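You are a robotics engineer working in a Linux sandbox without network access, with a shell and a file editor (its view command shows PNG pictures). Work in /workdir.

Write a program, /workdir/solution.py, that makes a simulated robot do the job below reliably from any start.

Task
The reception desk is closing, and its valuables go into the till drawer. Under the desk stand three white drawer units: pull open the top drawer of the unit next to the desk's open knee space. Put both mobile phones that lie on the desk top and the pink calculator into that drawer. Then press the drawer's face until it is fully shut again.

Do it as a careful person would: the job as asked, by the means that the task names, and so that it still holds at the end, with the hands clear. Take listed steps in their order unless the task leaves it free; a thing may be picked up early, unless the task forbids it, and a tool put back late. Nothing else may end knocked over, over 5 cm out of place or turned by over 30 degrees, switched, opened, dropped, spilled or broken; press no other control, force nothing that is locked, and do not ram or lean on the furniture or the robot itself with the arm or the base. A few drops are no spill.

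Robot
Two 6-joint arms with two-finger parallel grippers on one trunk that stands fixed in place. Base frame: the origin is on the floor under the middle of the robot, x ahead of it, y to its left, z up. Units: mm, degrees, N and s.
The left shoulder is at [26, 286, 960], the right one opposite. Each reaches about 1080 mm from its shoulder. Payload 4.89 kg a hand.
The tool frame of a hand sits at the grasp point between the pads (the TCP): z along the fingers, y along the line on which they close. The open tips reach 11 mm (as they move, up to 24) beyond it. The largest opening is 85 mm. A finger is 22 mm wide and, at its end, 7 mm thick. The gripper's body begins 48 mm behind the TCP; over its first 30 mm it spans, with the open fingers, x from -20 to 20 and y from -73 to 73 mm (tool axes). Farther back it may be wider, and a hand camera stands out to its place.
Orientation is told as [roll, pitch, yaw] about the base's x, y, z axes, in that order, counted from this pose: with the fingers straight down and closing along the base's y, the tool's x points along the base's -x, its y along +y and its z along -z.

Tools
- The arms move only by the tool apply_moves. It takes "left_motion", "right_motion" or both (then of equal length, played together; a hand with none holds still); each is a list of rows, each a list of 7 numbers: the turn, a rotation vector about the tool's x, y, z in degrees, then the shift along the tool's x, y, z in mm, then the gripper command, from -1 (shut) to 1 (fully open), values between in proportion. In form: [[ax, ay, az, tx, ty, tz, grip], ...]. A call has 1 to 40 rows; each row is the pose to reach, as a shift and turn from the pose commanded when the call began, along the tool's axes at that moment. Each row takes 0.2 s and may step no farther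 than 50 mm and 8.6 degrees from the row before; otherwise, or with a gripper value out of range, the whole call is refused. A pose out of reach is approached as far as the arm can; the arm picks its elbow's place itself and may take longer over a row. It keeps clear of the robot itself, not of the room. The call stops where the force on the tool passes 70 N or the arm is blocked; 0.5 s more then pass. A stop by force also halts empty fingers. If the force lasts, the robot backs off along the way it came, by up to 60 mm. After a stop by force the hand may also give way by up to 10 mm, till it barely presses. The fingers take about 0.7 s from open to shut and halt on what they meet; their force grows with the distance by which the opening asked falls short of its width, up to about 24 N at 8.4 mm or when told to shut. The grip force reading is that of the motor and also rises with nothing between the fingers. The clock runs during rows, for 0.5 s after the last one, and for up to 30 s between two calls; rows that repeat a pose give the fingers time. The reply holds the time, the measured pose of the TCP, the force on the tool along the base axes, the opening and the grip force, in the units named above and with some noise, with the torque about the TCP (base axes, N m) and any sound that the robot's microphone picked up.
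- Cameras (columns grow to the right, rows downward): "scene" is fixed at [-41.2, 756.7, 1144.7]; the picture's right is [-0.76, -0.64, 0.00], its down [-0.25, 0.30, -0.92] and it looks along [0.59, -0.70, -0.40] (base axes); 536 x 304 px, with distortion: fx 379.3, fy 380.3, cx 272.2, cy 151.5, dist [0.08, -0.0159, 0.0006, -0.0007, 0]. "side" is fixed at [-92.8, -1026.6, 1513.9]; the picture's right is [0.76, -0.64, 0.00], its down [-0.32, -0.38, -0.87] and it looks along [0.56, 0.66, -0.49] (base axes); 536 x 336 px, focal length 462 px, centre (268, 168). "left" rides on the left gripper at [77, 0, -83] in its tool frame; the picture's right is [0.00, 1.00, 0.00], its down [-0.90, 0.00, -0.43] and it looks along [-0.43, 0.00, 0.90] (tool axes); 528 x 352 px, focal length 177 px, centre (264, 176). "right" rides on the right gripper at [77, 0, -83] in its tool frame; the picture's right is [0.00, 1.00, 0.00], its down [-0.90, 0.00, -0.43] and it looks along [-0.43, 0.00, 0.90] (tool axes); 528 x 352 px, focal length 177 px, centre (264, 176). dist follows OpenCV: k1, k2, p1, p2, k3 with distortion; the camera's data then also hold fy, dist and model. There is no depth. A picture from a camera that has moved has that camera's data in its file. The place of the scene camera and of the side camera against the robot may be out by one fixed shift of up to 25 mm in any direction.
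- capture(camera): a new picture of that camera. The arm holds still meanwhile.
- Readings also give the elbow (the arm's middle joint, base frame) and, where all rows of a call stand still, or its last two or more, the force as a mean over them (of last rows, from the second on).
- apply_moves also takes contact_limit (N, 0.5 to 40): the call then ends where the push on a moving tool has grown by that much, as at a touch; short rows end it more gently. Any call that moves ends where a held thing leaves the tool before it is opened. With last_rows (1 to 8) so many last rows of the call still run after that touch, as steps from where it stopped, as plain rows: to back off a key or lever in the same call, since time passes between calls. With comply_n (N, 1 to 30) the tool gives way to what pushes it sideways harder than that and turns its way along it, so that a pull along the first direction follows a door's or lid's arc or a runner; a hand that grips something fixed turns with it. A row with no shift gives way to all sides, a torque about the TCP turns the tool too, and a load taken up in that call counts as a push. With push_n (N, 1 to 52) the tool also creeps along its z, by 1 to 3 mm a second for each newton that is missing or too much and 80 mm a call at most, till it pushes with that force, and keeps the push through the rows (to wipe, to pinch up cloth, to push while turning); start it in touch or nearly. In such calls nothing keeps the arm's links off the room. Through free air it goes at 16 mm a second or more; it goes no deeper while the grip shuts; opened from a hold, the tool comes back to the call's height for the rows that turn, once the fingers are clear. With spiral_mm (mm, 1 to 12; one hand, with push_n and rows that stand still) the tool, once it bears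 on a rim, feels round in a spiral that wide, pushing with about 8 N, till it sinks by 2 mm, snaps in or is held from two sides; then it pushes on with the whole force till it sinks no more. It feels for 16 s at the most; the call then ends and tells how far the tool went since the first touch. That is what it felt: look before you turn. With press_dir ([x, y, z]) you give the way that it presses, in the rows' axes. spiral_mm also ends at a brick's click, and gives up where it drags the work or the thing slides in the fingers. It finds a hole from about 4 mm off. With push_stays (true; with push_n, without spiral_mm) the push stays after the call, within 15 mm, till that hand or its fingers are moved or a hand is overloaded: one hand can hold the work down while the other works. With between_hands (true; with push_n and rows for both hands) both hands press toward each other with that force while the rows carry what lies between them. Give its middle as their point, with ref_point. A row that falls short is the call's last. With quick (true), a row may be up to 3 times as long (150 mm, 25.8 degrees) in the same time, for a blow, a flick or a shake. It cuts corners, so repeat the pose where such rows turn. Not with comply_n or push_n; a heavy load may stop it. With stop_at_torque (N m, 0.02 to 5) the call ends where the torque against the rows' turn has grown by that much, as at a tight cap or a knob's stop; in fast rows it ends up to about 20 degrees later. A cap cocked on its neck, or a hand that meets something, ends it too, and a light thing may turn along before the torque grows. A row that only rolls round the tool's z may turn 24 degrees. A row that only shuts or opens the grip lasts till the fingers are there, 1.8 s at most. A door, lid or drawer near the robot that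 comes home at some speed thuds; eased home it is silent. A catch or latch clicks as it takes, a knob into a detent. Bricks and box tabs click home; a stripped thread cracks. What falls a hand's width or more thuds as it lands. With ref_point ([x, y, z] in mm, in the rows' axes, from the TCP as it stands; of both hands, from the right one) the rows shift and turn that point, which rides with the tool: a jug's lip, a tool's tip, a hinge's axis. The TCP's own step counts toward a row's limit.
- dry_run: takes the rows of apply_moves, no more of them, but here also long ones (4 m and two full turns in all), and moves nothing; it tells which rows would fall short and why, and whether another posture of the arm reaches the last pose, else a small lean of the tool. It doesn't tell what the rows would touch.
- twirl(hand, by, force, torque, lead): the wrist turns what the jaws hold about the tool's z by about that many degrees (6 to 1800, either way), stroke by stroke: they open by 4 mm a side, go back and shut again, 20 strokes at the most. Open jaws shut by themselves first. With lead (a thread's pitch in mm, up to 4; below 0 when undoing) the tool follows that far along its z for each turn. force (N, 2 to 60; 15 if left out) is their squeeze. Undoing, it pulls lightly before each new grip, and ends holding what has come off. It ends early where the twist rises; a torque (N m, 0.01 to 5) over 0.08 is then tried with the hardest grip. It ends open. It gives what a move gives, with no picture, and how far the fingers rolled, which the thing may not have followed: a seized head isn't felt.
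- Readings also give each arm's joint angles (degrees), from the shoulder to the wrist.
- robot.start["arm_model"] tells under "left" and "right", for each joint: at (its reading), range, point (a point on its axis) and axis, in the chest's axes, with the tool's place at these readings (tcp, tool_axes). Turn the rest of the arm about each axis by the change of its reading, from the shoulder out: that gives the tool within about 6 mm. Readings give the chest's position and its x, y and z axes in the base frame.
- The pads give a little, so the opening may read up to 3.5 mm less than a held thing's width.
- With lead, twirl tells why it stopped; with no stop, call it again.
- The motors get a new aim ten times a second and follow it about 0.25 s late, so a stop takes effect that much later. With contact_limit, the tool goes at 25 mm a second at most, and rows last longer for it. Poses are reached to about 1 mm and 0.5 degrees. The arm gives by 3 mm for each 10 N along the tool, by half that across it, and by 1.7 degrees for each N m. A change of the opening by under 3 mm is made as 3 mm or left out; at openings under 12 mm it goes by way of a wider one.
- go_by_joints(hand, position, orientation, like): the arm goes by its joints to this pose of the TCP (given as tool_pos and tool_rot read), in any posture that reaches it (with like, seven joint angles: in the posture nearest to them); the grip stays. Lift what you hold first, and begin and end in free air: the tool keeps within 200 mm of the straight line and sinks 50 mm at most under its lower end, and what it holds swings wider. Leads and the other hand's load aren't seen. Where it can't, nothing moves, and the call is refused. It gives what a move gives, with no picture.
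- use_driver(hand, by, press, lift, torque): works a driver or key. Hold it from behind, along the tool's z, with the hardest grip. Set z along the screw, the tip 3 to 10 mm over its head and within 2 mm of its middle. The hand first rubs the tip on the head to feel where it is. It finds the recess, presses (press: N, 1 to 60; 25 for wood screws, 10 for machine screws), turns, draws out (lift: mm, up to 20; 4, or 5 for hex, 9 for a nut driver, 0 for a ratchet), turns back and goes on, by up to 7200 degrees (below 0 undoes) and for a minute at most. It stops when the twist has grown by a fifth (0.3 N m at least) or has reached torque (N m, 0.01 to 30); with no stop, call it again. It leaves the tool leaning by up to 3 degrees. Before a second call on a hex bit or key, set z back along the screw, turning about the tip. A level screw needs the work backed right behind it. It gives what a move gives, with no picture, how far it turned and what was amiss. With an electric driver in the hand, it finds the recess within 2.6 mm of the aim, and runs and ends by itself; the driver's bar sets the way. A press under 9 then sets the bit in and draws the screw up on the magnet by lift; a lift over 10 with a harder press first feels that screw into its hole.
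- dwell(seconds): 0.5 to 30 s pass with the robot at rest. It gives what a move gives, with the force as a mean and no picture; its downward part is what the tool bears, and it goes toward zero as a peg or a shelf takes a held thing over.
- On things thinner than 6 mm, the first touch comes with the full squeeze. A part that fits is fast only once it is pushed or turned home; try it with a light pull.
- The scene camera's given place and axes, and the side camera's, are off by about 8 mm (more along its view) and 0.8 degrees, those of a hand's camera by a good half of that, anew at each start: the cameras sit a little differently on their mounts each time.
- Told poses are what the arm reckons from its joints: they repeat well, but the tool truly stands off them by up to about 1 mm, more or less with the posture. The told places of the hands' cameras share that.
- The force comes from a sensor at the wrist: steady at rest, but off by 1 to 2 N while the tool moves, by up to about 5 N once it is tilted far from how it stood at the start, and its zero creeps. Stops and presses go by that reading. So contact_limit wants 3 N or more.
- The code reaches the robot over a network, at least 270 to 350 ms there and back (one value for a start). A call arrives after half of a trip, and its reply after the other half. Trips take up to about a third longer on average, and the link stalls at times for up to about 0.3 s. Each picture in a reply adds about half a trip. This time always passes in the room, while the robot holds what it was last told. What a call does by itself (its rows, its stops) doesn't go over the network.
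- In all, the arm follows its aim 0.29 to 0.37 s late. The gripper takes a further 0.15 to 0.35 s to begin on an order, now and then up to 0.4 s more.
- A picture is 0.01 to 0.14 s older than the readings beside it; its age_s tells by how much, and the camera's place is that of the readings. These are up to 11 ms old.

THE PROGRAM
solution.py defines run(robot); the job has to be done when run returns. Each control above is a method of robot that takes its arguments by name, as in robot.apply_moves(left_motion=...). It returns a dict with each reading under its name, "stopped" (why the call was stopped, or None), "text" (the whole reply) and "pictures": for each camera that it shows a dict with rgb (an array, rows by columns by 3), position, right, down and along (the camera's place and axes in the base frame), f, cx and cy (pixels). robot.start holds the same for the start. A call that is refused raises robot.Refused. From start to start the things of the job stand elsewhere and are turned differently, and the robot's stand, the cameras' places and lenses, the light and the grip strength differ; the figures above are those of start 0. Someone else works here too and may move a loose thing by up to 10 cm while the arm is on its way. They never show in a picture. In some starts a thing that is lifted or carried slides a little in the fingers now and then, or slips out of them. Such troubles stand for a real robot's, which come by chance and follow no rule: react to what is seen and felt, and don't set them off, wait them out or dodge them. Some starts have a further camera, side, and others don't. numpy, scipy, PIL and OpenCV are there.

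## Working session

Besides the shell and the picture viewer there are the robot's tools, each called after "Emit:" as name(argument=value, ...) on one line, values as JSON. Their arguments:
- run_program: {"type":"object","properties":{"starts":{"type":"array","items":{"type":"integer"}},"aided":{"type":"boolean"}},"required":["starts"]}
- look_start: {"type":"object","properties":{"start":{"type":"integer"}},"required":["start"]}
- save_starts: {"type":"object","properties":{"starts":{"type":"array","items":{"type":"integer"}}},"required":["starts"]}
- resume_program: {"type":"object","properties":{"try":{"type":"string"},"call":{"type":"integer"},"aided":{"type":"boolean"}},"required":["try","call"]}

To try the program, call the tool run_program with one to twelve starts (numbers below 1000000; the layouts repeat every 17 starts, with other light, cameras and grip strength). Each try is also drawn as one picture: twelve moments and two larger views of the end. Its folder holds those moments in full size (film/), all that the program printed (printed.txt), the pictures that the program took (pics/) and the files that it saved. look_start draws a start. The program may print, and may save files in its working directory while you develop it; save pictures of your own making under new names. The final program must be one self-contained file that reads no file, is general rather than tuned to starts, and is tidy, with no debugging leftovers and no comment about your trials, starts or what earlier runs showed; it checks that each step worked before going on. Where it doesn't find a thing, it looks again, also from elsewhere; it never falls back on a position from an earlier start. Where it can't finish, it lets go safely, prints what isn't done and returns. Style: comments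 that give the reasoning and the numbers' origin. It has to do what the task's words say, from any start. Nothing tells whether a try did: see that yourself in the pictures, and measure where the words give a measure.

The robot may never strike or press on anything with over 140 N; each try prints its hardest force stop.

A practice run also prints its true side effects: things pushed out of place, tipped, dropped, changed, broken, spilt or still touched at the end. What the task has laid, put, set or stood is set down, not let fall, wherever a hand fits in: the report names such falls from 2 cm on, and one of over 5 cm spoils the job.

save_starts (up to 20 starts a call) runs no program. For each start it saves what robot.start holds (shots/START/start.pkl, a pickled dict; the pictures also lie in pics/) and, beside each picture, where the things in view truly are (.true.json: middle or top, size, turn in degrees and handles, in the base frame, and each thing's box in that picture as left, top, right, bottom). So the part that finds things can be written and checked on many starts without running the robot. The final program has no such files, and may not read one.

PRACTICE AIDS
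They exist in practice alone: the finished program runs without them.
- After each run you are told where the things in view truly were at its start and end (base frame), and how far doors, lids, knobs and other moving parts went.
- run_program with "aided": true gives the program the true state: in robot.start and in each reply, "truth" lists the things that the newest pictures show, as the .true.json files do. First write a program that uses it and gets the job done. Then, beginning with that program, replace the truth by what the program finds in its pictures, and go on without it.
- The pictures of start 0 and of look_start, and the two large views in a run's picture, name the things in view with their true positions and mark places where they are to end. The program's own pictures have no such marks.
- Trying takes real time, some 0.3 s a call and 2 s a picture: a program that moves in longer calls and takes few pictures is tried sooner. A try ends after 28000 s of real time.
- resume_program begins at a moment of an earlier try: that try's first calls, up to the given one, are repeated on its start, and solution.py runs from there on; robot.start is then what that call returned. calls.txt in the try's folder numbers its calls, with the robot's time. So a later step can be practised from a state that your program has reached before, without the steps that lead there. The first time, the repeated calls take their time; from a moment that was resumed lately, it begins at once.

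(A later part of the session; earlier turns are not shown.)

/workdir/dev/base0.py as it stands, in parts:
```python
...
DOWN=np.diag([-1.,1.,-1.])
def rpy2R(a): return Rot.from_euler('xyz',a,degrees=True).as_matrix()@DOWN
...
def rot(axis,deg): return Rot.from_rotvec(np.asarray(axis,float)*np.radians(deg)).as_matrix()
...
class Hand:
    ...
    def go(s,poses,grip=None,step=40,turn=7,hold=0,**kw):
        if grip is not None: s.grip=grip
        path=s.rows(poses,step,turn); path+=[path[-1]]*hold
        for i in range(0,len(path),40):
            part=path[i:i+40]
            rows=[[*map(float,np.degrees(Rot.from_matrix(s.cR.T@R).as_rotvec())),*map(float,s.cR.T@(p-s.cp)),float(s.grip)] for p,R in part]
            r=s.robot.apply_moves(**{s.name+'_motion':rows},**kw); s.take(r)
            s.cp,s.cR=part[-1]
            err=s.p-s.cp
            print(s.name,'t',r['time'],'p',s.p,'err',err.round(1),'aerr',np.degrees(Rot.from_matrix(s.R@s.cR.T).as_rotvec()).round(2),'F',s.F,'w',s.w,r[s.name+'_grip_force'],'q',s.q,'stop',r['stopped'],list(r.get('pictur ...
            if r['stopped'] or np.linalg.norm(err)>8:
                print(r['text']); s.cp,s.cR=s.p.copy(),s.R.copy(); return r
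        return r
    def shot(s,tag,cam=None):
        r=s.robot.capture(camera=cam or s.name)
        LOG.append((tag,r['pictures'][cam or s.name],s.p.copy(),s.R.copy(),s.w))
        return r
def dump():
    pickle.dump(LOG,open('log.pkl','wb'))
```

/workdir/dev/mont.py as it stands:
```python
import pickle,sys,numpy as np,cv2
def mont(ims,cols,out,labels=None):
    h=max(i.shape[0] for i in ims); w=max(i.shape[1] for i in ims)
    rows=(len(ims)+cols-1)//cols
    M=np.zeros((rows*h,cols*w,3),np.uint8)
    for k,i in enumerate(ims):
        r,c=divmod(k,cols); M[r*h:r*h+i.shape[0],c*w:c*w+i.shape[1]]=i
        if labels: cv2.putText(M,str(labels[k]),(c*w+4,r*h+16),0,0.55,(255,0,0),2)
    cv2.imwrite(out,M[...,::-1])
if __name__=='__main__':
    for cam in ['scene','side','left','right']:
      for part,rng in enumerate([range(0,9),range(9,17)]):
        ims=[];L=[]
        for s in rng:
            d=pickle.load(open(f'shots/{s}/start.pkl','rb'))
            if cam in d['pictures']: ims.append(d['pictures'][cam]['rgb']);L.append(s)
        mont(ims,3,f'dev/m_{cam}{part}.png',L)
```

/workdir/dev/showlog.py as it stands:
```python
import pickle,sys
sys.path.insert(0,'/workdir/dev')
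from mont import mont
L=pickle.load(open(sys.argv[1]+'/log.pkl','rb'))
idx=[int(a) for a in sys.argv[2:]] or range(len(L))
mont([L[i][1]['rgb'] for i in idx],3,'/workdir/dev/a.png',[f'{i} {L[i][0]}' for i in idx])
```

Emit:
resume_program(try="runs/003_start4", call=27, aided=true)

```text
start 4: the program ran to its end; ended at 181 s after 58 calls; force stops 0; side effects: none; picture: runs/004_start4/film.png
truly, at the start (base frame, mm): top supplies pedestal drawer middle [813.0, 280.0, 556.0], slid to 0.0 (shut 0.0, open 325.0); mobile phone middle [1034.0, -337.0, 734.0], turned -106.0 degrees; mobile phone middle [719.0, -218.0, 734.0], turned -33.0 degrees; calculator middle [782.0, -501.0, 738.0], turned 138.0 degrees; desk bell middle [760.0, 300.0, 761.0], turned -90.0 degrees; shaker cup lid middle [660.0, -575.0, 867.0], turned 90.0 degrees; shaker cup middle [660.0, -575.0, 798.0], turned 90.0 degrees; lid middle [991.0, -116.0, 993.0], turned 90.0 degrees; water bottle middle [991.0, -116.0, 864.0], turned 90.0 degrees
truly, at the end (base frame, mm): top supplies pedestal drawer middle [488.0, 280.0, 556.0], slid to 324.5 (shut 0.0, open 325.0); mobile phone middle [1034.0, -337.0, 734.0], turned -106.0 degrees; top supplies pedestal drawer inside top [544.0, 280.0, 537.0], turned -90.0 degrees; mobile phone middle [719.0, -218.0, 734.0], turned -33.0 degrees; calculator middle [782.0, -501.0, 738.0], turned 138.0 degrees; water bottle middle [991.0, -116.0, 864.0], turned 90.0 degrees; desk bell middle [760.0, 300.0, 761.0], turned -90.0 degrees; notepad middle [960.0, 230.0, 734.0], turned 0.0 degrees; lid middle [991.0, -116.0, 993.0], turned 90.0 degrees; price stand middle [1130.0, -27.0, 880.0], turned 2.0 degrees; pen middle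 [710.0, 680.0, 735.0], turned -90.0 degrees
truly, parts that move: top supplies pedestal drawer slides from 0 (shut) to 325 (open) mm: 0 at the start, 0 to 325 on the way, 324.5 at the end; cash box key turns from 0 (shut) to 90 (open) degrees: -0 at the start, -0 to -0 on the way, -0 at the end; middle supplies pedestal drawer slides from 0 (shut) to 325 (open) mm: 0 at the start, 0 to 0 on the way, 0 at the end; cash box lid turns from 0 (shut) to 105 (open) degrees: -0 at the start, -0 to -0 on the way, -0 at the end
.1, -51.9]
left_elbow: [47.8, 393.2, 1384.0]
right_tool_pos: [700.3, -20.3, 742.9]
right_tool_rot: [0.0, -0.1, 0.3]
right_contact_force: [0.0, 0.6, 1.2]
right_ft_torque: [-0.07, 0.01, 0.03]
right_gripper_width: 80.4
right_grip_force: 0.1
right_joint angles: [21.8, 51.5, 0.0, 76.2, 127.8, 90.0, 21.5]
right_elbow: [365.9, -289.9, 1224.9]
right joints allow a turn about the tool's z of: [150.0, -190.0]
chest position: [0.0, 0.1, 960.0]
chest axes: [[1.0, 0.0, 0.0], [0.0, 1.0, 0.0], [0.0, 0.0, 1.0]]
stopped in row 21 (right hand): the force on the tool changed by as much as was asked; the commanded pose now lies on the row's line, as far along as the tool got
PROBE desk 0.88 [700.3 -20.3 742.9] [0.  0.6 1.2]
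right t 172.8 p [700.2 -19.9 779.8] err [ 0.2  0.1 -0.2] aerr [ 0.  -0.1 -0. ] F [-0.3  0.3  0.1] w 80.4 0.0 q [21.8, 48.5, 0.0, 75.7, 124.3, 90.1, 21.5] stop None []
right t 174.6 p [700.2 -19.6 780.1] err [0.2 0.4 0.1] aerr [ 0.   0.3 -0.1] F [0.2 0.4 0. ] w 85.2 0.1 q [21.7, 48.6, 0.0, 75.3, 123.6, 89.8, 21.8] stop None []
right t 179.7 p [699.6 -19.9 740.9] err [-0.4  0.1 10.9] aerr [ 0.   0.3 -0.1] F [ 0.4 -0.4  0.9] w 85.2 0.5 q [21.8, 51.7, 0.0, 76.0, 127.4, 89.9, 21.9] stop stopped in row 22 (right hand): the force on the tool changed by as much as was asked; the commanded pose now lies on the row's line, as far along as the tool got []
time: 179.7
left_tool_pos: [449.8, 700.2, 1100.0]
left_tool_rot: [0.1, 0.0, 0.0]
left_contact_force: [-0.7, -0.8, -0.8]
left_ft_torque: [0.12, -0.12, 0.02]
left_gripper_width: 85.2
left_grip_force: 0.1
left_joint angles: [-51.9, -3.9, 0.0, 100.0, 96.2, 90.1, -51.9]
left_elbow: [47.8, 393.2, 1384.0]
right_tool_pos: [699.6, -19.9, 740.9]
right_tool_rot: [0.0, 0.3, -0.1]
right_contact_force: [0.4, -0.4, 0.9]
right_ft_torque: [0.02, 0.06, 0.04]
right_gripper_width: 85.2
right_grip_force: 0.5
right_joint angles: [21.8, 51.7, 0.0, 76.0, 127.4, 89.9, 21.9]
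right_elbow: [367.1, -290.0, 1223.1]
right joints allow a turn about the tool's z of: [150.0, -190.0]
chest position: [0.0, 0.1, 960.0]
chest axes: [[1.0, 0.0, 0.0], [0.0, 1.0, 0.0], [0.0, 0.0, 1.0]]
stopped in row 22 (right hand): the force on the tool changed by as much as was asked; the commanded pose now lies on the row's line, as far along as the tool got
PROBE desk 1 [699.6 -19.9 740.9] [ 0.4 -0.4  0.9]
right t 180.9 p [699.7 -19.9 780. ] err [-0.3  0.1  0. ] aerr [ 0.1 -0.  -0. ] F [0.5 0.2 0.5] w 85.2 0.1 q [21.7, 48.5, 0.0, 75.4, 123.7, 89.8, 21.8] stop None []
```

```bash
cd /workdir; grep -E "^PROBE" runs/004_start4/printed.txt; grep -E "^right t" runs/004_start4/printed.txt | head -10 | cut -c1-210; python3 dev/showlog.py runs/004_start4
```

```text
PROBE floor [479.5 279.9 561.2] [0.2 0.  0.8]
PROBE right wall [479.5 127.1 599.3] [ 0.   1.5 -0.2]
PROBE left wall [478.5 398.2 600.4] [0.1 0.4 0.1]
PROBE wall top [479.6 120.3 624.3] [-0.4  0.   0.5]
PROBE front top [352.4 220.1 658.6] [0.2 0.6 0.9]
PROBE front inner [374.6 219.7 634.4] [0.9 0.7 0.1]
PROBE front outer [334.5 140.  635.6] [0.  0.3 0.2]
PROBE desk edge [639.4 141.  735.3] [-0.8  0.2  0.2]
PROBE desk closed [700.1 -20.7 753.9] [0.1 0.3 0.7]
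PROBE desk 0 [699.4 -19.4 752.3] [0.4 0.4 1. ]
PROBE desk 0.72 [700.2 -20.2 745.2] [0.  0.6 0.6]
PROBE desk 0.88 [700.3 -20.3 742.9] [0.  0.6 1.2]
PROBE desk 1 [699.6 -19.9 740.9] [ 0.4 -0.4  0.9]
right t 50.2 p [520.3 220.4 719.5] err [ 0.3  0.4 -0.5] aerr [-0.1  0.2 -0. ] F [0.2 0.3 0.2] w 51.1 0.1 q [44.5, 57.5, 0.0, 67.9, 125.1, 90.0, -45.5] stop None []
right t 52.2 p [524.  221.2 660. ] err [0.  1.2 0. ] aerr [ 0.   0.  -0.1] F [0.  0.5 0.3] w 51.1 0.1 q [44.4, 63.0, 0.0, 66.7, 129.7, 90.0, -45.6] stop None []
right t 54.9 p [523.9 221.2 630.1] err [-0.1  1.2  0.1] aerr [-0.  -0.1 -0.1] F [-0.1  0.3  0.8] w 51.1 0.1 q [44.4, 65.9, 0.0, 66.0, 131.9, 90.0, -45.6] stop None []
right t 57.2 p [524.8 221.1 630.7] err [0.8 1.1 0.7] aerr [ 0.1 -0.2 -0. ] F [ 2.4 -0.1  0.5] w 18.0 31.1 q [44.3, 65.8, 0.0, 66.0, 132.0, 90.1, -45.6] stop None []
right t 61.9 p [364.5 221.1 630.7] err [0.5 1.1 0.7] aerr [ 0.3 -0.4 -0.1] F [ 3.1 -0.5  2.7] w 18.0 30.9 q [53.7, 57.9, 0.0, 85.2, 143.6, 90.1, -36.2] stop None []
right t 64.0 p [354.3 221.3 630.5] err [15.3  1.3  0.5] aerr [ 0.2 -0.5 -0. ] F [2.4 0.4 0.1] w 18.0 30.6 q [54.5, 57.6, 0.0, 86.1, 144.1, 90.3, -35.5] stop stopped in row 7 (right hand): the force on the tool 
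right t 65.7 p [354.7 221.3 630.4] err [-1.6  0.  -0.1] aerr [0.1 0.4 0. ] F [-2.2 -0.7  2.5] w 18.0 31.3 q [54.2, 57.7, 0.0, 85.7, 143.2, 89.6, -35.7] stop None []
right t 68.3 p [354.7 221.3 630.4] err [-1.6  0.  -0.1] aerr [0.1 0.4 0. ] F [ 0.3  0.5 -0.1] w 50.9 0.0 q [54.2, 57.7, 0.0, 85.7, 143.2, 89.6, -35.7] stop None []
right t 69.8 p [356.8 221.7 730.2] err [ 0.5  0.4 -0.3] aerr [0.2 0.4 0. ] F [-0.5 -0.1 -0.3] w 50.9 0.0 q [54.1, 47.6, 0.0, 86.7, 134.3, 89.6, -35.9] stop None []
right t 73.4 p [482.  280.  848.2] err [ 2.   0.  -1.8] aerr [-0.1  0.5 -0.1] F [-0.6  0.6 -0.4] w 85.2 0.1 q [49.4, 52.5, 0.0, 56.6, 108.7, 89.7, 49.5] stop None []
```

View /workdir/dev/a.png

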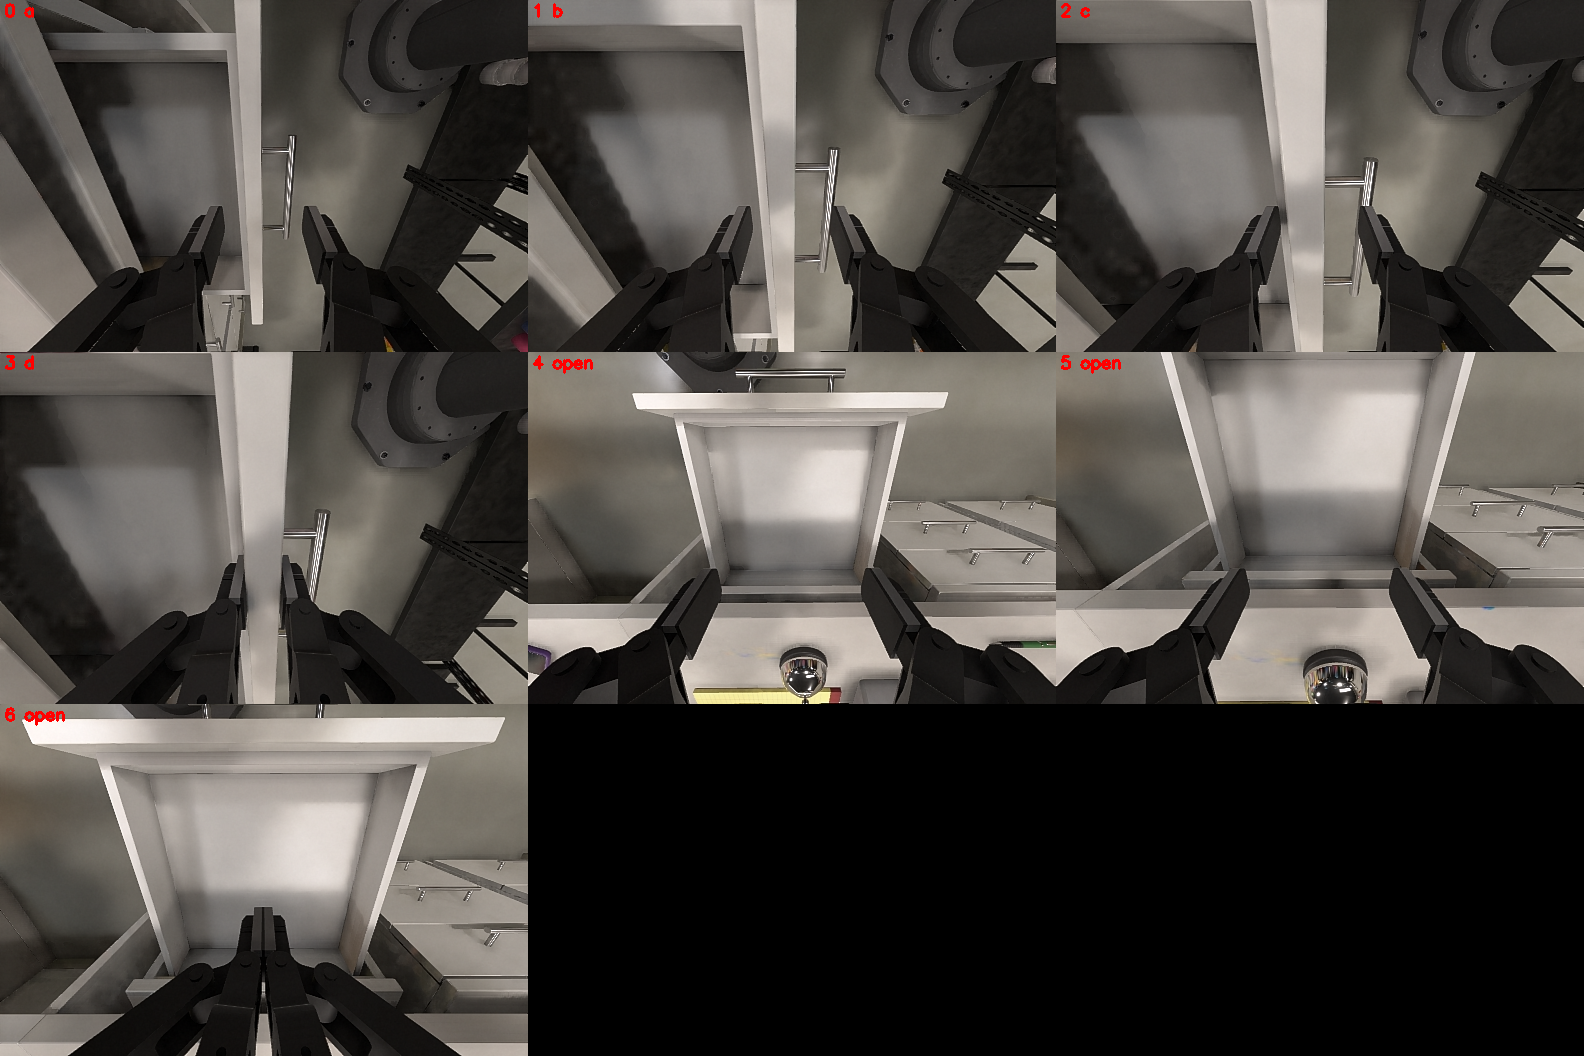

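```bash
cd /workdir; grep -B24 "^PROBE left wall" runs/004_start4/printed.txt | grep -E "right t|stopped|joint angles" | cut -c1-250
cat > dev/ex4.py <<'E'
def truth(H,names=('mobile phone','calculator')):
    r=H.shot('t'); T=[t for t in r['truth'] if t['name'] in names]
    print('TRUTH',[(t['name'][:4],t['centre'],t['yaw'],t['tilt']) for t in T]); return T
def run(robot):
    L=Hand(robot,'left'); H=Hand(robot,'right')
    L.go([((L.p[0],L.p[1],1100),DOWN),((450,700,1100),DOWN)])
    H.go([((H.p[0],H.p[1],1080),DOWN),((800,-400,1080),DOWN)],grip=-1)
    T=truth(H); far=max(T,key=lambda t:t['centre'][0]); c=np.array(far['centre']); top=far['foot_top_z'][1]
    u=c-[60,-420,0]; u[2]=0; u/=np.linalg.norm(u); yaw=np.degrees(np.arctan2(u[1],u[0]))
    th=28 if far['name']!='calculator' else 18
    R=rot(Z,yaw)@rot(Y,-th)@DOWN
    tip=R@[11,0,24]
    a=c-u*(20 if far['name']!='calculator' else 10); a[2]=top
    H.go([(a-tip+Z*120-u*60,R),(a-tip+Z*20,R)]); truth(H)
    H.go([(a-tip-Z*8,R)],step=3,contact_limit=4)
    H.go([(H.cp-Z*1.5,R)],hold=3)
    H.go([(H.cp-u*60,R)],step=8,hold=2); truth(H); H.shot('s','side')
    H.go([(H.cp-u*30,R)],step=8,hold=2,push_n=6,press_dir=[float(v) for v in R.T@-Z]); truth(H)
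    H.go([(H.cp+Z*60,R),((850,-400,950),DOWN)],grip=1)
    T=truth(H)
    for t in sorted(T,key=lambda t:t['centre'][0])[:1]+[t for t in T if t['name']=='calculator']:
        c=np.array(t['centre']); yaw=(t['yaw']-90+90)%180-90; R=rpy2R([0,0,yaw])
        H.go([((c[0],c[1],950),R),((c[0],c[1],830),R)],grip=1); truth(H)
        H.go([((c[0],c[1],790),R)]); truth(H)
        H.go([((c[0],c[1],765),R)]); truth(H)
        H.go([((c[0],c[1],746.3),R)],step=4,contact_limit=5); truth(H)
        H.go([(H.cp,R)],grip=-1); truth(H)
        H.go([(H.cp+Z*30,R)],step=10,hold=3); truth(H)
        H.go([(H.cp-Z*35,R)],step=3,contact_limit=4); truth(H)
        H.go([(H.cp,R)],grip=1); truth(H)
        H.go([((c[0],c[1],950),R)]); truth(H)
    dump()
E
cat dev/base0.py dev/ex4.py > solution.py
```

```text
right t 94.6 p [480.  169.9 600.7] err [ 0.  -0.1  0.7] aerr [-0.1  0.   0.1] F [ 0.1 -0.1  0.1] w 0.0 24.9 q [43.9, 62.4, 0.0, 80.8, 143.3, 89.9, 44.0] stop None []
right t 96.8 p [478.7 389.7 599.6] err [-1.3 -0.3 -0.4] aerr [-0.2 -0.2  0.3] F [-0.2  0.2 -0.4] w 0.0 25.6 q [54.3, 91.5, 0.0, 14.4, 105.9, 90.2, 53.9] stop None []
right t 99.0 p [478.5 398.2 600.4] err [ -1.5 -61.8   0.4] aerr [ 0.1 -0.3  0.3] F [0.1 0.4 0.1] w 0.0 25.3 q [54.6, 97.1, 0.0, 2.4, 99.8, 90.2, 54.2] stop None []
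left_joint angles: [-51.9, -3.9, 0.0, 100.0, 96.2, 90.1, -51.9]
right_joint angles: [54.6, 97.1, 0.0, 2.4, 99.8, 90.2, 54.2]
```

Emit:
run_program(starts=[0,13], aided=true)

```text
start 0: the program ran to its end; ended at 77 s after 50 calls; force stops 0; side effects: none; picture: runs/005_start0/film.png
truly, at the start (base frame, mm): top supplies pedestal drawer middle [813.0, 230.0, 556.0], slid to 0.0 (shut 0.0, open 325.0); mobile phone middle [833.0, -226.0, 734.0], turned 38.0 degrees; mobile phone middle [737.0, -383.0, 734.0], turned -72.0 degrees; calculator middle [1032.0, -368.0, 738.0], turned -162.0 degrees; desk bell middle [760.0, 250.0, 761.0], turned -90.0 degrees; shaker cup lid middle [660.0, -625.0, 867.0], turned 90.0 degrees; shaker cup middle [660.0, -625.0, 798.0], turned 90.0 degrees
truly, at the end (base frame, mm): top supplies pedestal drawer middle [813.0, 230.0, 556.0], slid to 0.0 (shut 0.0, open 325.0); mobile phone middle [833.0, -226.0, 734.0], turned 38.0 degrees; mobile phone middle [737.0, -384.0, 734.0], turned -72.0 degrees; calculator middle [942.0, -372.0, 738.0], turned -155.0 degrees; lid middle [991.0, -166.0, 993.0], turned 90.0 degrees; water bottle middle [991.0, -166.0, 864.0], turned 90.0 degrees; drink flask lid middle [938.0, -608.0, 878.0], turned 90.0 degrees; drink flask middle [938.0, -608.0, 793.0], turned 90.0 degrees; lid middle [1156.0, -217.0, 766.0], turned 90.0 degrees; colour sample sheet middle [1078.0, -571.0, 731.0], its own corners [[1163.0, -604.0, 730.0], [1137.0, -502.0, 731.0], [994.0, -538.0, 730.0], [1019.0, -640.0, 730.0]], 100% lying open; lidded tub middle [1156.0, -217.0, 749.0], turned 90.0 degrees; price stand middle [1130.0, -77.0, 880.0], turned 2.0 degrees; shaker cup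 lid middle [660.0, -625.0, 867.0], turned 90.0 degrees; travel cup lid middle [1265.0, -132.0, 903.0], turned 90.0 degrees; shaker cup middle [660.0, -625.0, 798.0], turned 90.0 degrees; travel cup middle [1265.0, -132.0, 815.0], turned 90.0 degrees
truly, parts that move: top supplies pedestal drawer slides from 0 (shut) to 325 (open) mm: 0 at the start, 0 to 0 on the way, 0 at the end
, 0.0, 37.2, 107.3, 90.2, 59.3] stop None []
TRUTH [('mobi', [833.0, -226.0, 734.0], 38.0, 0), ('mobi', [737.0, -384.0, 734.0], -72.0, 0), ('calc', [942.0, -372.0, 738.0], -155.0, 0)]
right t 67.2 p [ 942.  -371.3  776.1] err [-1.   0.7 -0.2] aerr [-0.22  0.01  0.2 ] F [-0.1  0.  -1. ] w 79.9 23.8 q [-5.5, 68.2, 0.0, 36.6, 104.7, 90.2, 59.3] stop None []
TRUTH [('mobi', [833.0, -226.0, 734.0], 38.0, 0), ('mobi', [737.0, -384.0, 734.0], -72.0, 0), ('calc', [942.0, -372.0, 768.0], -155.0, 0)]
right t 71.1 p [ 942.3 -371.5  746.6] err [-0.7  0.5  5.3] aerr [-0.22  0.01  0.2 ] F [-0.7  0.6  2.1] w 79.9 23.3 q [-5.5, 70.0, 0.0, 37.3, 107.3, 90.2, 59.3] stop stopped in row 12 (right hand): the force on the tool changed by as much as was asked; the commanded pose now lies on the row's line, as far along as the tool got []
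time: 71.1
left_tool_pos: [449.8, 700.0, 1100.3]
left_tool_rot: [0.0, 0.0, 0.0]
left_contact_force: [-0.2, 0.1, 0.2]
left_ft_torque: [0.0, -0.03, 0.01]
left_gripper_width: 85.1
left_grip_force: 0.2
left_joint angles: [-51.9, -3.9, 0.0, 100.0, 96.1, 90.0, -51.9]
left_elbow: [47.9, 392.8, 1384.0]
right_tool_pos: [942.3, -371.5, 746.6]
right_tool_rot: [-0.1, -0.2, -64.8]
right_contact_force: [-0.7, 0.6, 2.1]
right_ft_torque: [-0.1, 0.04, -0.05]
right_gripper_width: 79.9
right_grip_force: 23.3
right_joint angles: [-5.5, 70.0, 0.0, 37.3, 107.3, 90.2, 59.3]
right_elbow: [458.0, -451.0, 1105.1]
right joints allow a turn about the tool's z of: [110.0, -230.0]
chest position: [0.1, -0.1, 960.3]
chest axes: [[1.0, 0.0, 0.0], [0.0, 1.0, 0.0], [0.0, 0.0, 1.0]]
stopped in row 12 (right hand): the force on the tool changed by as much as was asked; the commanded pose now lies on the row's line, as far along as the tool got
TRUTH [('mobi', [833.0, -226.0, 734.0], 38.0, 0), ('mobi', [737.0, -384.0, 734.0], -72.0, 0), ('calc', [942.0, -372.0, 738.0], -155.0, 0)]
right t 73.6 p [ 942.3 -371.4  746.6] err [0.  0.1 0. ] aerr [-0.22  0.01  0.2 ] F [-0.6  0.5  0.3] w 85.1 0.0 q [-5.5, 70.0, 0.0, 37.3, 107.3, 90.2, 59.3] stop None []
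TRUTH [('mobi', [833.0, -226.0, 734.0], 38.0, 0), ('mobi', [737.0, -384.0, 734.0], -72.0, 0), ('calc', [942.0, -372.0, 738.0], -155.0, 0)]
right t 76.6 p [ 943.1 -371.9  950.3] err [0.1 0.1 0.3] aerr [0.14 0.18 0.2 ] F [-0.2  0.4  0.1] w 85.1 0.0 q [-5.6, 65.6, 0.0, 16.0, 81.5, 89.9, 59.1] stop None []
TRUTH [('mobi', [833.0, -226.0, 734.0], 38.0, 0), ('mobi', [737.0, -384.0, 734.0], -72.0, 0), ('calc', [942.0, -372.0, 738.0], -155.0, 0)]

start 13: the program ran to its end; ended at 67 s after 50 calls; force stops 0; side effects: none; picture: runs/005_start13/film.png
truly, at the start (base frame, mm): top supplies pedestal drawer middle [813.0, 230.0, 556.0], slid to 0.0 (shut 0.0, open 325.0); mobile phone middle [1115.0, -346.0, 734.0], turned -81.0 degrees; mobile phone middle [763.0, -299.0, 734.0], turned -82.0 degrees; calculator middle [861.0, -488.0, 738.0], turned -81.0 degrees; desk bell middle [760.0, 250.0, 761.0], turned -90.0 degrees; shaker cup lid middle [660.0, -625.0, 867.0], turned 90.0 degrees; shaker cup middle [660.0, -625.0, 798.0], turned 90.0 degrees; cash box key middle [812.0, 485.0, 760.0], turned to -0.0 degrees (shut 0.0, open 90.0); notepad middle [960.0, 180.0, 734.0], turned 0.0 degrees; cash box lid middle [897.0, 480.0, 806.0], turned to -0.0 degrees (shut 0.0, open 105.0); cash box middle [900.0, 480.0, 756.0], turned -90.0 degrees; lid middle [991.0, -165.0, 993.0], turned 90.0 degrees
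truly, at the end (base frame, mm): top supplies pedestal drawer middle [813.0, 230.0, 556.0], slid to 0.0 (shut 0.0, open 325.0); mobile phone middle [1115.0, -346.0, 734.0], turned -81.0 degrees; mobile phone middle [848.0, -269.0, 734.0], turned -85.0 degrees; calculator middle [861.0, -489.0, 738.0], turned -81.0 degrees; drink flask lid middle [938.0, -607.0, 878.0], turned 90.0 degrees; drink flask middle [938.0, -607.0, 793.0], turned 90.0 degrees; shaker cup lid middle [660.0, -625.0, 867.0], turned 90.0 degrees; shaker cup middle [660.0, -625.0, 798.0], turned 90.0 degrees; colour sample sheet middle [1078.0, -570.0, 731.0], its own corners [[1163.0, -603.0, 730.0], [1137.0, -502.0, 731.0], [994.0, -537.0, 730.0], [1019.0, -639.0, 730.0]], 100% lying open; lid middle [991.0, -165.0, 993.0], turned 90.0 degrees; water bottle middle [991.0, -165.0, 864.0], turned 90.0 degrees; lid middle [1156.0, -216.0, 766.0], turned 90.0 degrees
truly, parts that move: top supplies pedestal drawer slides from 0 (shut) to 325 (open) mm: 0 at the start, 0 to 0 on the way, 0 at the end; cash box key turns from 0 (shut) to 90 (open) degrees: -0 at the start, -0 to -0 on the way, -0 at the end; cash box lid turns from 0 (shut) to 105 (open) degrees: -0 at the start, -0 to -0 on the way, -0 at the end
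.5, 57.0, 0.0, 64.0, 121.0, 90.0, -23.6] stop None []
TRUTH [('mobi', [1115.0, -346.0, 734.0], -81.0, 0), ('mobi', [848.0, -269.0, 734.0], -85.0, 0), ('calc', [861.0, -488.0, 738.0], -81.0, 0)]
right t 58.2 p [ 860.2 -488.1  776.7] err [-0.8 -0.1  0.4] aerr [-0.02  0.1  -0.  ] F [-0.3 -0.7 -0.6] w 80.1 30.5 q [-14.5, 54.8, 0.0, 63.6, 118.3, 90.0, -23.5] stop None []
TRUTH [('mobi', [1115.0, -346.0, 734.0], -81.0, 0), ('mobi', [848.0, -269.0, 734.0], -85.0, 0), ('calc', [861.0, -488.0, 767.0], -81.0, 0)]
right t 61.9 p [ 860.5 -488.9  747.4] err [-0.5 -0.9  6.1] aerr [0. 0. 0.] F [-0.4  0.2  0.2] w 80.1 30.5 q [-14.5, 57.0, 0.0, 64.1, 121.0, 90.0, -23.5] stop stopped in row 12 (right hand): the force on the tool changed by as much as was asked; the commanded pose now lies on the row's line, as far along as the tool got []
time: 61.9
left_tool_pos: [450.1, 699.9, 1100.0]
left_tool_rot: [0.0, 0.0, 0.0]
left_contact_force: [0.2, 0.0, -0.2]
left_ft_torque: [0.02, 0.03, -0.04]
left_gripper_width: 85.3
left_grip_force: 0.1
left_joint angles: [-51.9, -3.9, 0.0, 100.0, 96.1, 90.0, -51.8]
left_elbow: [47.9, 393.0, 1384.0]
right_tool_pos: [860.5, -488.9, 747.4]
right_tool_rot: [0.0, 0.0, 9.0]
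right_contact_force: [-0.4, 0.2, 0.2]
right_ft_torque: [-0.03, -0.07, 0.0]
right_gripper_width: 80.1
right_grip_force: 30.5
right_joint angles: [-14.5, 57.0, 0.0, 64.1, 121.0, 90.0, -23.5]
right_elbow: [406.8, -502.0, 1192.1]
right joints allow a turn about the tool's z of: [190.0, -150.0]
chest position: [0.1, -0.2, 959.9]
chest axes: [[1.0, 0.0, 0.0], [0.0, 1.0, 0.0], [0.0, 0.0, 1.0]]
stopped in row 12 (right hand): the force on the tool changed by as much as was asked; the commanded pose now lies on the row's line, as far along as the tool got
TRUTH [('mobi', [1115.0, -346.0, 734.0], -81.0, 0), ('mobi', [848.0, -269.0, 734.0], -85.0, 0), ('calc', [861.0, -489.0, 738.0], -81.0, 0)]
right t 63.7 p [ 860.6 -488.8  747.4] err [0.1 0.1 0. ] aerr [0. 0. 0.] F [-0.1 -0.2  0.2] w 85.3 0.1 q [-14.5, 57.0, 0.0, 64.0, 121.0, 90.0, -23.5] stop None []
TRUTH [('mobi', [1115.0, -346.0, 734.0], -81.0, 0), ('mobi', [848.0, -269.0, 734.0], -85.0, 0), ('calc', [861.0, -489.0, 738.0], -81.0, 0)]
right t 66.3 p [ 860.5 -487.2  949.9] err [-0.5  0.8 -0.1] aerr [0. 0. 0.] F [ 0.1 -0.1 -0.5] w 85.3 0.1 q [-14.4, 45.9, 0.0, 53.4, 99.3, 90.0, -23.4] stop None []
TRUTH [('mobi', [1115.0, -346.0, 734.0], -81.0, 0), ('mobi', [848.0, -269.0, 734.0], -85.0, 0), ('calc', [861.0, -489.0, 738.0], -81.0, 0)]
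```

```bash
cd /workdir; for s in 0 13; do grep -E "^right t|^TRUTH" runs/005_start$s/printed.txt | sed -e 's/aerr.*F \[/F [/' -e 's/ q \[.*stop/ stop/' -e 's/\.0//g' | cut -c1-150 | head -24; echo; done; python3 dev/showlog.py runs/005_start0 1 3 6 7 8 10 15 17 19
```

```text
right t 7.1 p [ 799.3 -399.9 1079.7] err [-0.7  0.1 -0.3] F [0.  0.  0.1] w 0 19.5 stop None []
TRUTH [('mobi', [833, -226, 734], 38, 0), ('mobi', [737, -383, 734], -72, 0), ('calc', [1032, -368, 738], -162, 0)]
right t 10.8 p [1024.9 -368.3  793.1] err [-0.2  0.1  0.9] F [-0.1 -1.   0.7] w 0 19.2 stop None []
TRUTH [('mobi', [833, -226, 734], 38, 0), ('mobi', [737, -383, 734], -72, 0), ('calc', [1032, -368, 738], -162, 0)]
right t 14.6 p [1024.6 -368.3  768.8] err [-0.5  0.1  4.6] F [-0.4 -0.4  1. ] w 0 19.9 stopped in row 10 (right hand): the force on the tool changed b
right t 16.4 p [1024.6 -368.3  768.7] err [0.  0.  1.4] F [-0.9 -0.5  3.7] w 0 19.4 stop None []
right t 19.5 p [ 965.5 -371.7  768.8] err [ 0.8 -0.2  1.5] F [ 1.1 -0.6  3.9] w 0 19.6 stop None []
TRUTH [('mobi', [833, -226, 734], 38, 0), ('mobi', [737, -383, 734], -72, 0), ('calc', [973, -371, 738], -162, 0)]
right t 22.9 p [ 936.1 -373.5  768.5] err [ 1.4 -0.4  1.2] F [ 2.1 -0.9  6.5] w 0 19.3 stop None []
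TRUTH [('mobi', [833, -226, 734], 38, 0), ('mobi', [737, -383, 734], -72, 0), ('calc', [944, -372, 738], -155, 0)]
right t 25.8 p [ 850.3 -399.7  948.3] err [ 0.3  0.3 -1.7] F [-0.2  0.1 -0.4] w 85.1 0.1 stop None []
TRUTH [('mobi', [833, -226, 734], 38, 0), ('mobi', [737, -383, 734], -72, 0), ('calc', [943, -372, 738], -155, 0)]
right t 28.6 p [ 737.7 -383.4  827.5] err [ 0.7 -0.4 -2.5] F [-0.1 -0.1  0.1] w 85.1 0.1 stop None []
TRUTH [('mobi', [833, -226, 734], 38, 0), ('mobi', [737, -383, 734], -72, 0), ('calc', [943, -372, 738], -155, 0)]
right t 30.4 p [ 737.4 -383.7  787.9] err [ 0.4 -0.7 -2.1] F [0.4 0.4 0.1] w 85.1 0 stop None []
TRUTH [('mobi', [833, -226, 734], 38, 0), ('mobi', [737, -383, 734], -72, 0), ('calc', [943, -372, 738], -155, 0)]
right t 32.3 p [ 737.7 -383.6  763.2] err [ 0.7 -0.6 -1.8] F [-0.4  0.2  0.3] w 85.1 0.1 stop None []
TRUTH [('mobi', [833, -226, 734], 38, 0), ('mobi', [737, -383, 734], -72, 0), ('calc', [943, -372, 738], -155, 0)]
right t 34.9 p [ 737.5 -383.5  744.2] err [ 0.5 -0.5 -2.1] F [-0.1  0.5  0.3] w 85.1 0 stop None []
TRUTH [('mobi', [833, -226, 734], 38, 0), ('mobi', [737, -383, 734], -72, 0), ('calc', [943, -372, 738], -155, 0)]
right t 38.1 p [ 737.2 -383.2  745.2] err [ 0.2 -0.2 -1.1] F [0.  0.  2.7] w 73.3 23.8 stop None []
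TRUTH [('mobi', [833, -226, 734], 38, 0), ('mobi', [737, -383, 735], -72, 0), ('calc', [943, -372, 738], -155, 0)]
right t 41.1 p [ 737.6 -383.8  774.3] err [ 0.6 -0.8 -2. ] F [-0.1  0.1 -2.1] w 73.3 23.6 stop None []
TRUTH [('mobi', [833, -226, 734], 38, 0), ('mobi', [737, -384, 763], -72, 0), ('calc', [943, -372, 738], -155, 0)]

right t 6.8 p [ 799.9 -400.3 1079.8] err [-0.1 -0.3 -0.2] F [-0.3 -0.1  0. ] w 0 18 stop None []
TRUTH [('mobi', [1115, -346, 734], -81, 0), ('mobi', [763, -299, 734], -82, 0), ('calc', [861, -488, 738], -81, 0)]
right t 10.4 p [1086.5 -348.2  793.8] err [-7.  -0.7  8.4] F [1.7 0.4 0.9] w 0 19 stop None []
TRUTH [('mobi', [1115, -346, 734], -81, 0), ('mobi', [763, -299, 734], -82, 0), ('calc', [861, -488, 738], -81, 0)]
right t 13 p [1087.9 -348.3  780.1] err [-5.6 -0.8 22.7] F [ 1.2 -0.1  1. ] w 0 18.6 stop None []
right t 14.9 p [1086.4 -347.9  778.2] err [-1.5  0.4 -0.4] F [ 1.3 -0.1  1.3] w 0 18 stop None []
right t 17.8 p [1027.1 -352.2  778.9] err [-0.9  0.3  0.3] F [ 0.8 -0.4  0.8] w 0 18.3 stop None []
TRUTH [('mobi', [1115, -346, 734], -81, 0), ('mobi', [763, -299, 734], -82, 0), ('calc', [861, -488, 738], -81, 0)]
right t 20.9 p [ 997.4 -354.8  766. ] err [ -0.7  -0.2 -12.6] F [0.7 0.1 1.4] w 0 18.6 stop None []
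TRUTH [('mobi', [1115, -346, 734], -81, 0), ('mobi', [763, -299, 734], -82, 0), ('calc', [861, -488, 738], -81, 0)]
right t 23.7 p [ 850.3 -400.1  950. ] err [ 0.3 -0.1  0. ] F [-0.1  0.2 -0.8] w 84.8 0 stop None []
TRUTH [('mobi', [1115, -346, 734], -81, 0), ('mobi', [763, -299, 734], -82, 0), ('calc', [861, -488, 738], -81, 0)]
right t 26.5 p [ 763.1 -299.2  830.8] err [ 0.1 -0.2  0.8] F [-0.1 -0.1  0.5] w 85.3 0.1 stop None []
TRUTH [('mobi', [1115, -346, 734], -81, 0), ('mobi', [763, -299, 734], -82, 0), ('calc', [861, -488, 738], -81, 0)]
right t 28.2 p [ 762.8 -298.6  791.2] err [-0.2  0.4  1.2] F [ 0.   0.  -0.2] w 85.3 0.1 stop None []
TRUTH [('mobi', [1115, -346, 734], -81, 0), ('mobi', [834, -259, 734], -82, 0), ('calc', [861, -488, 738], -81, 0)]
right t 29.8 p [ 763.1 -299.   766. ] err [0.1 0.  1. ] F [-0.1  0.   0.5] w 85.3 0.2 stop None []
TRUTH [('mobi', [1115, -346, 734], -81, 0), ('mobi', [841, -255, 734], -82, 0), ('calc', [861, -488, 738], -81, 0)]
right t 32.5 p [ 763.  -299.   749.8] err [0.  0.  3.5] F [-0.2 -0.9  2.1] w 85.3 0 stopped in row 5 (right hand): the force on the tool changed by as
TRUTH [('mobi', [1115, -346, 734], -81, 0), ('mobi', [841, -255, 734], -82, 0), ('calc', [861, -488, 738], -81, 0)]
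right t 34.7 p [ 764.5 -298.4  763.3] err [ 1.5  0.6 13.5] F [3.  0.2 6.4] w 5.7 5.1 stop None []
TRUTH [('mobi', [1115, -346, 734], -81, 0), ('mobi', [848, -270, 734], -84, 0), ('calc', [861, -488, 738], -81, 0)]
right t 36.5 p [ 763.4 -299.2  779.5] err [ -1.1  -0.8 -13.8] F [-0.1  0.4  0.1] w 0 25 stopped in row 4 (right hand): the held thing left the tool; t
TRUTH [('mobi', [1115, -346, 734], -81, 0), ('mobi', [848, -270, 734], -84, 0), ('calc', [861, -488, 738], -81, 0)]
```

View /workdir/dev/a.png

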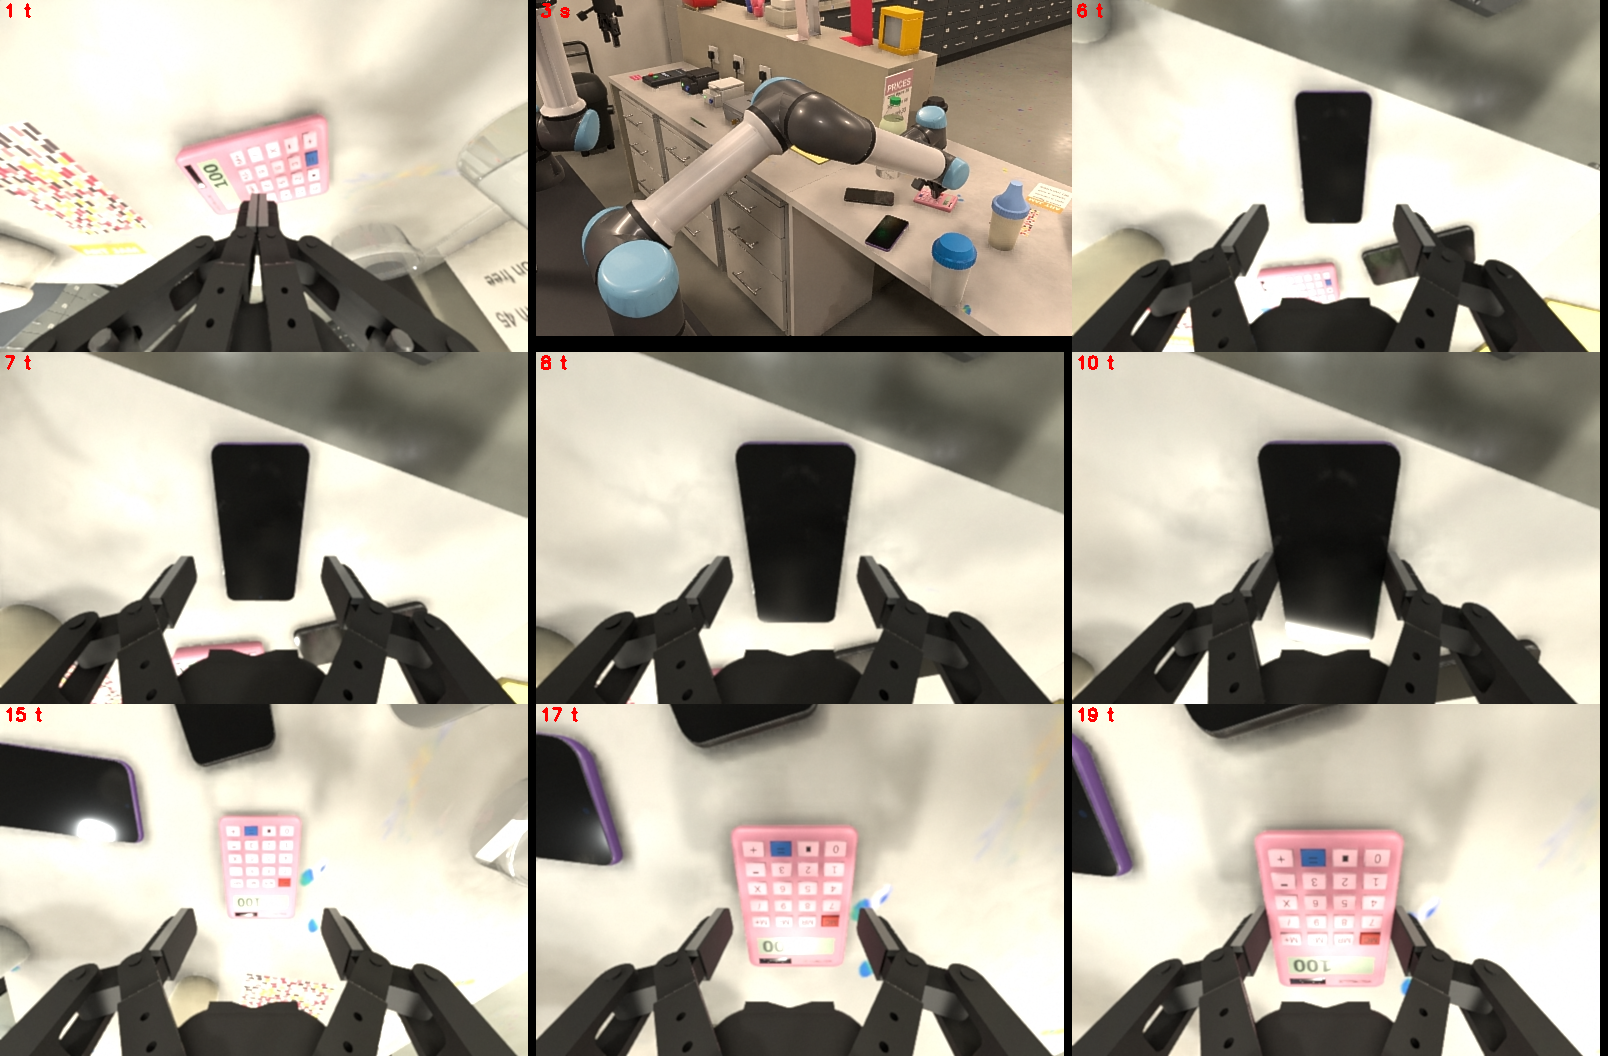

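```bash
cd /workdir
cat > dev/ex5.py <<'E'
def run(robot):
    L=Hand(robot,'left'); H=Hand(robot,'right')
    tr={t['name']:t for t in robot.start['truth']}
    h=np.array(tr['top supplies pedestal drawer']['handles'][0]); e=h[0]+18; y0=h[1]
    L.go([((L.p[0],L.p[1],1100),DOWN),((450,700,1100),DOWN)])
    H.go([((H.p[0],H.p[1],1050),DOWN),((470,0,1000),DOWN),((450,100,880),rpy2R([0,-18,0]))]); H.shot('first')
    H.go([((e-150,y0,740),rpy2R([0,-28,0]))]); H.shot('second')
    H.go([((e-150,y0-100,1000),rpy2R([0,-10,0]))])
    T={}
    for x,y,pt in [(70,-330,-8),(190,-330,-22),(190,-570,-22),(190,-810,-22),(70,-810,-8),(70,-570,-8)]:
        H.go([((e+x,y0+y,1160),rpy2R([0,pt,0]))]); r=H.shot('survey')
        for t in r['truth']: T[(t['name'],tuple(np.round(np.array(t['centre'])/20)))]=t
    H.go([((e+220,y0-520,1120),rpy2R([0,0,0]))]); H.shot('mid')
    pickle.dump((list(T.values()),h),open('truth.pkl','wb'))
    dump()
E
sed -e 's/^            print(s.name.*$/            pass/' -e "s/print(r\['text'\]);/print('STOP',s.name,s.p,err,r['stopped']);/" dev/base0.py > dev/base1.py; cat dev/base1.py dev/ex5.py > solution.py
```

```text
(no output)
```

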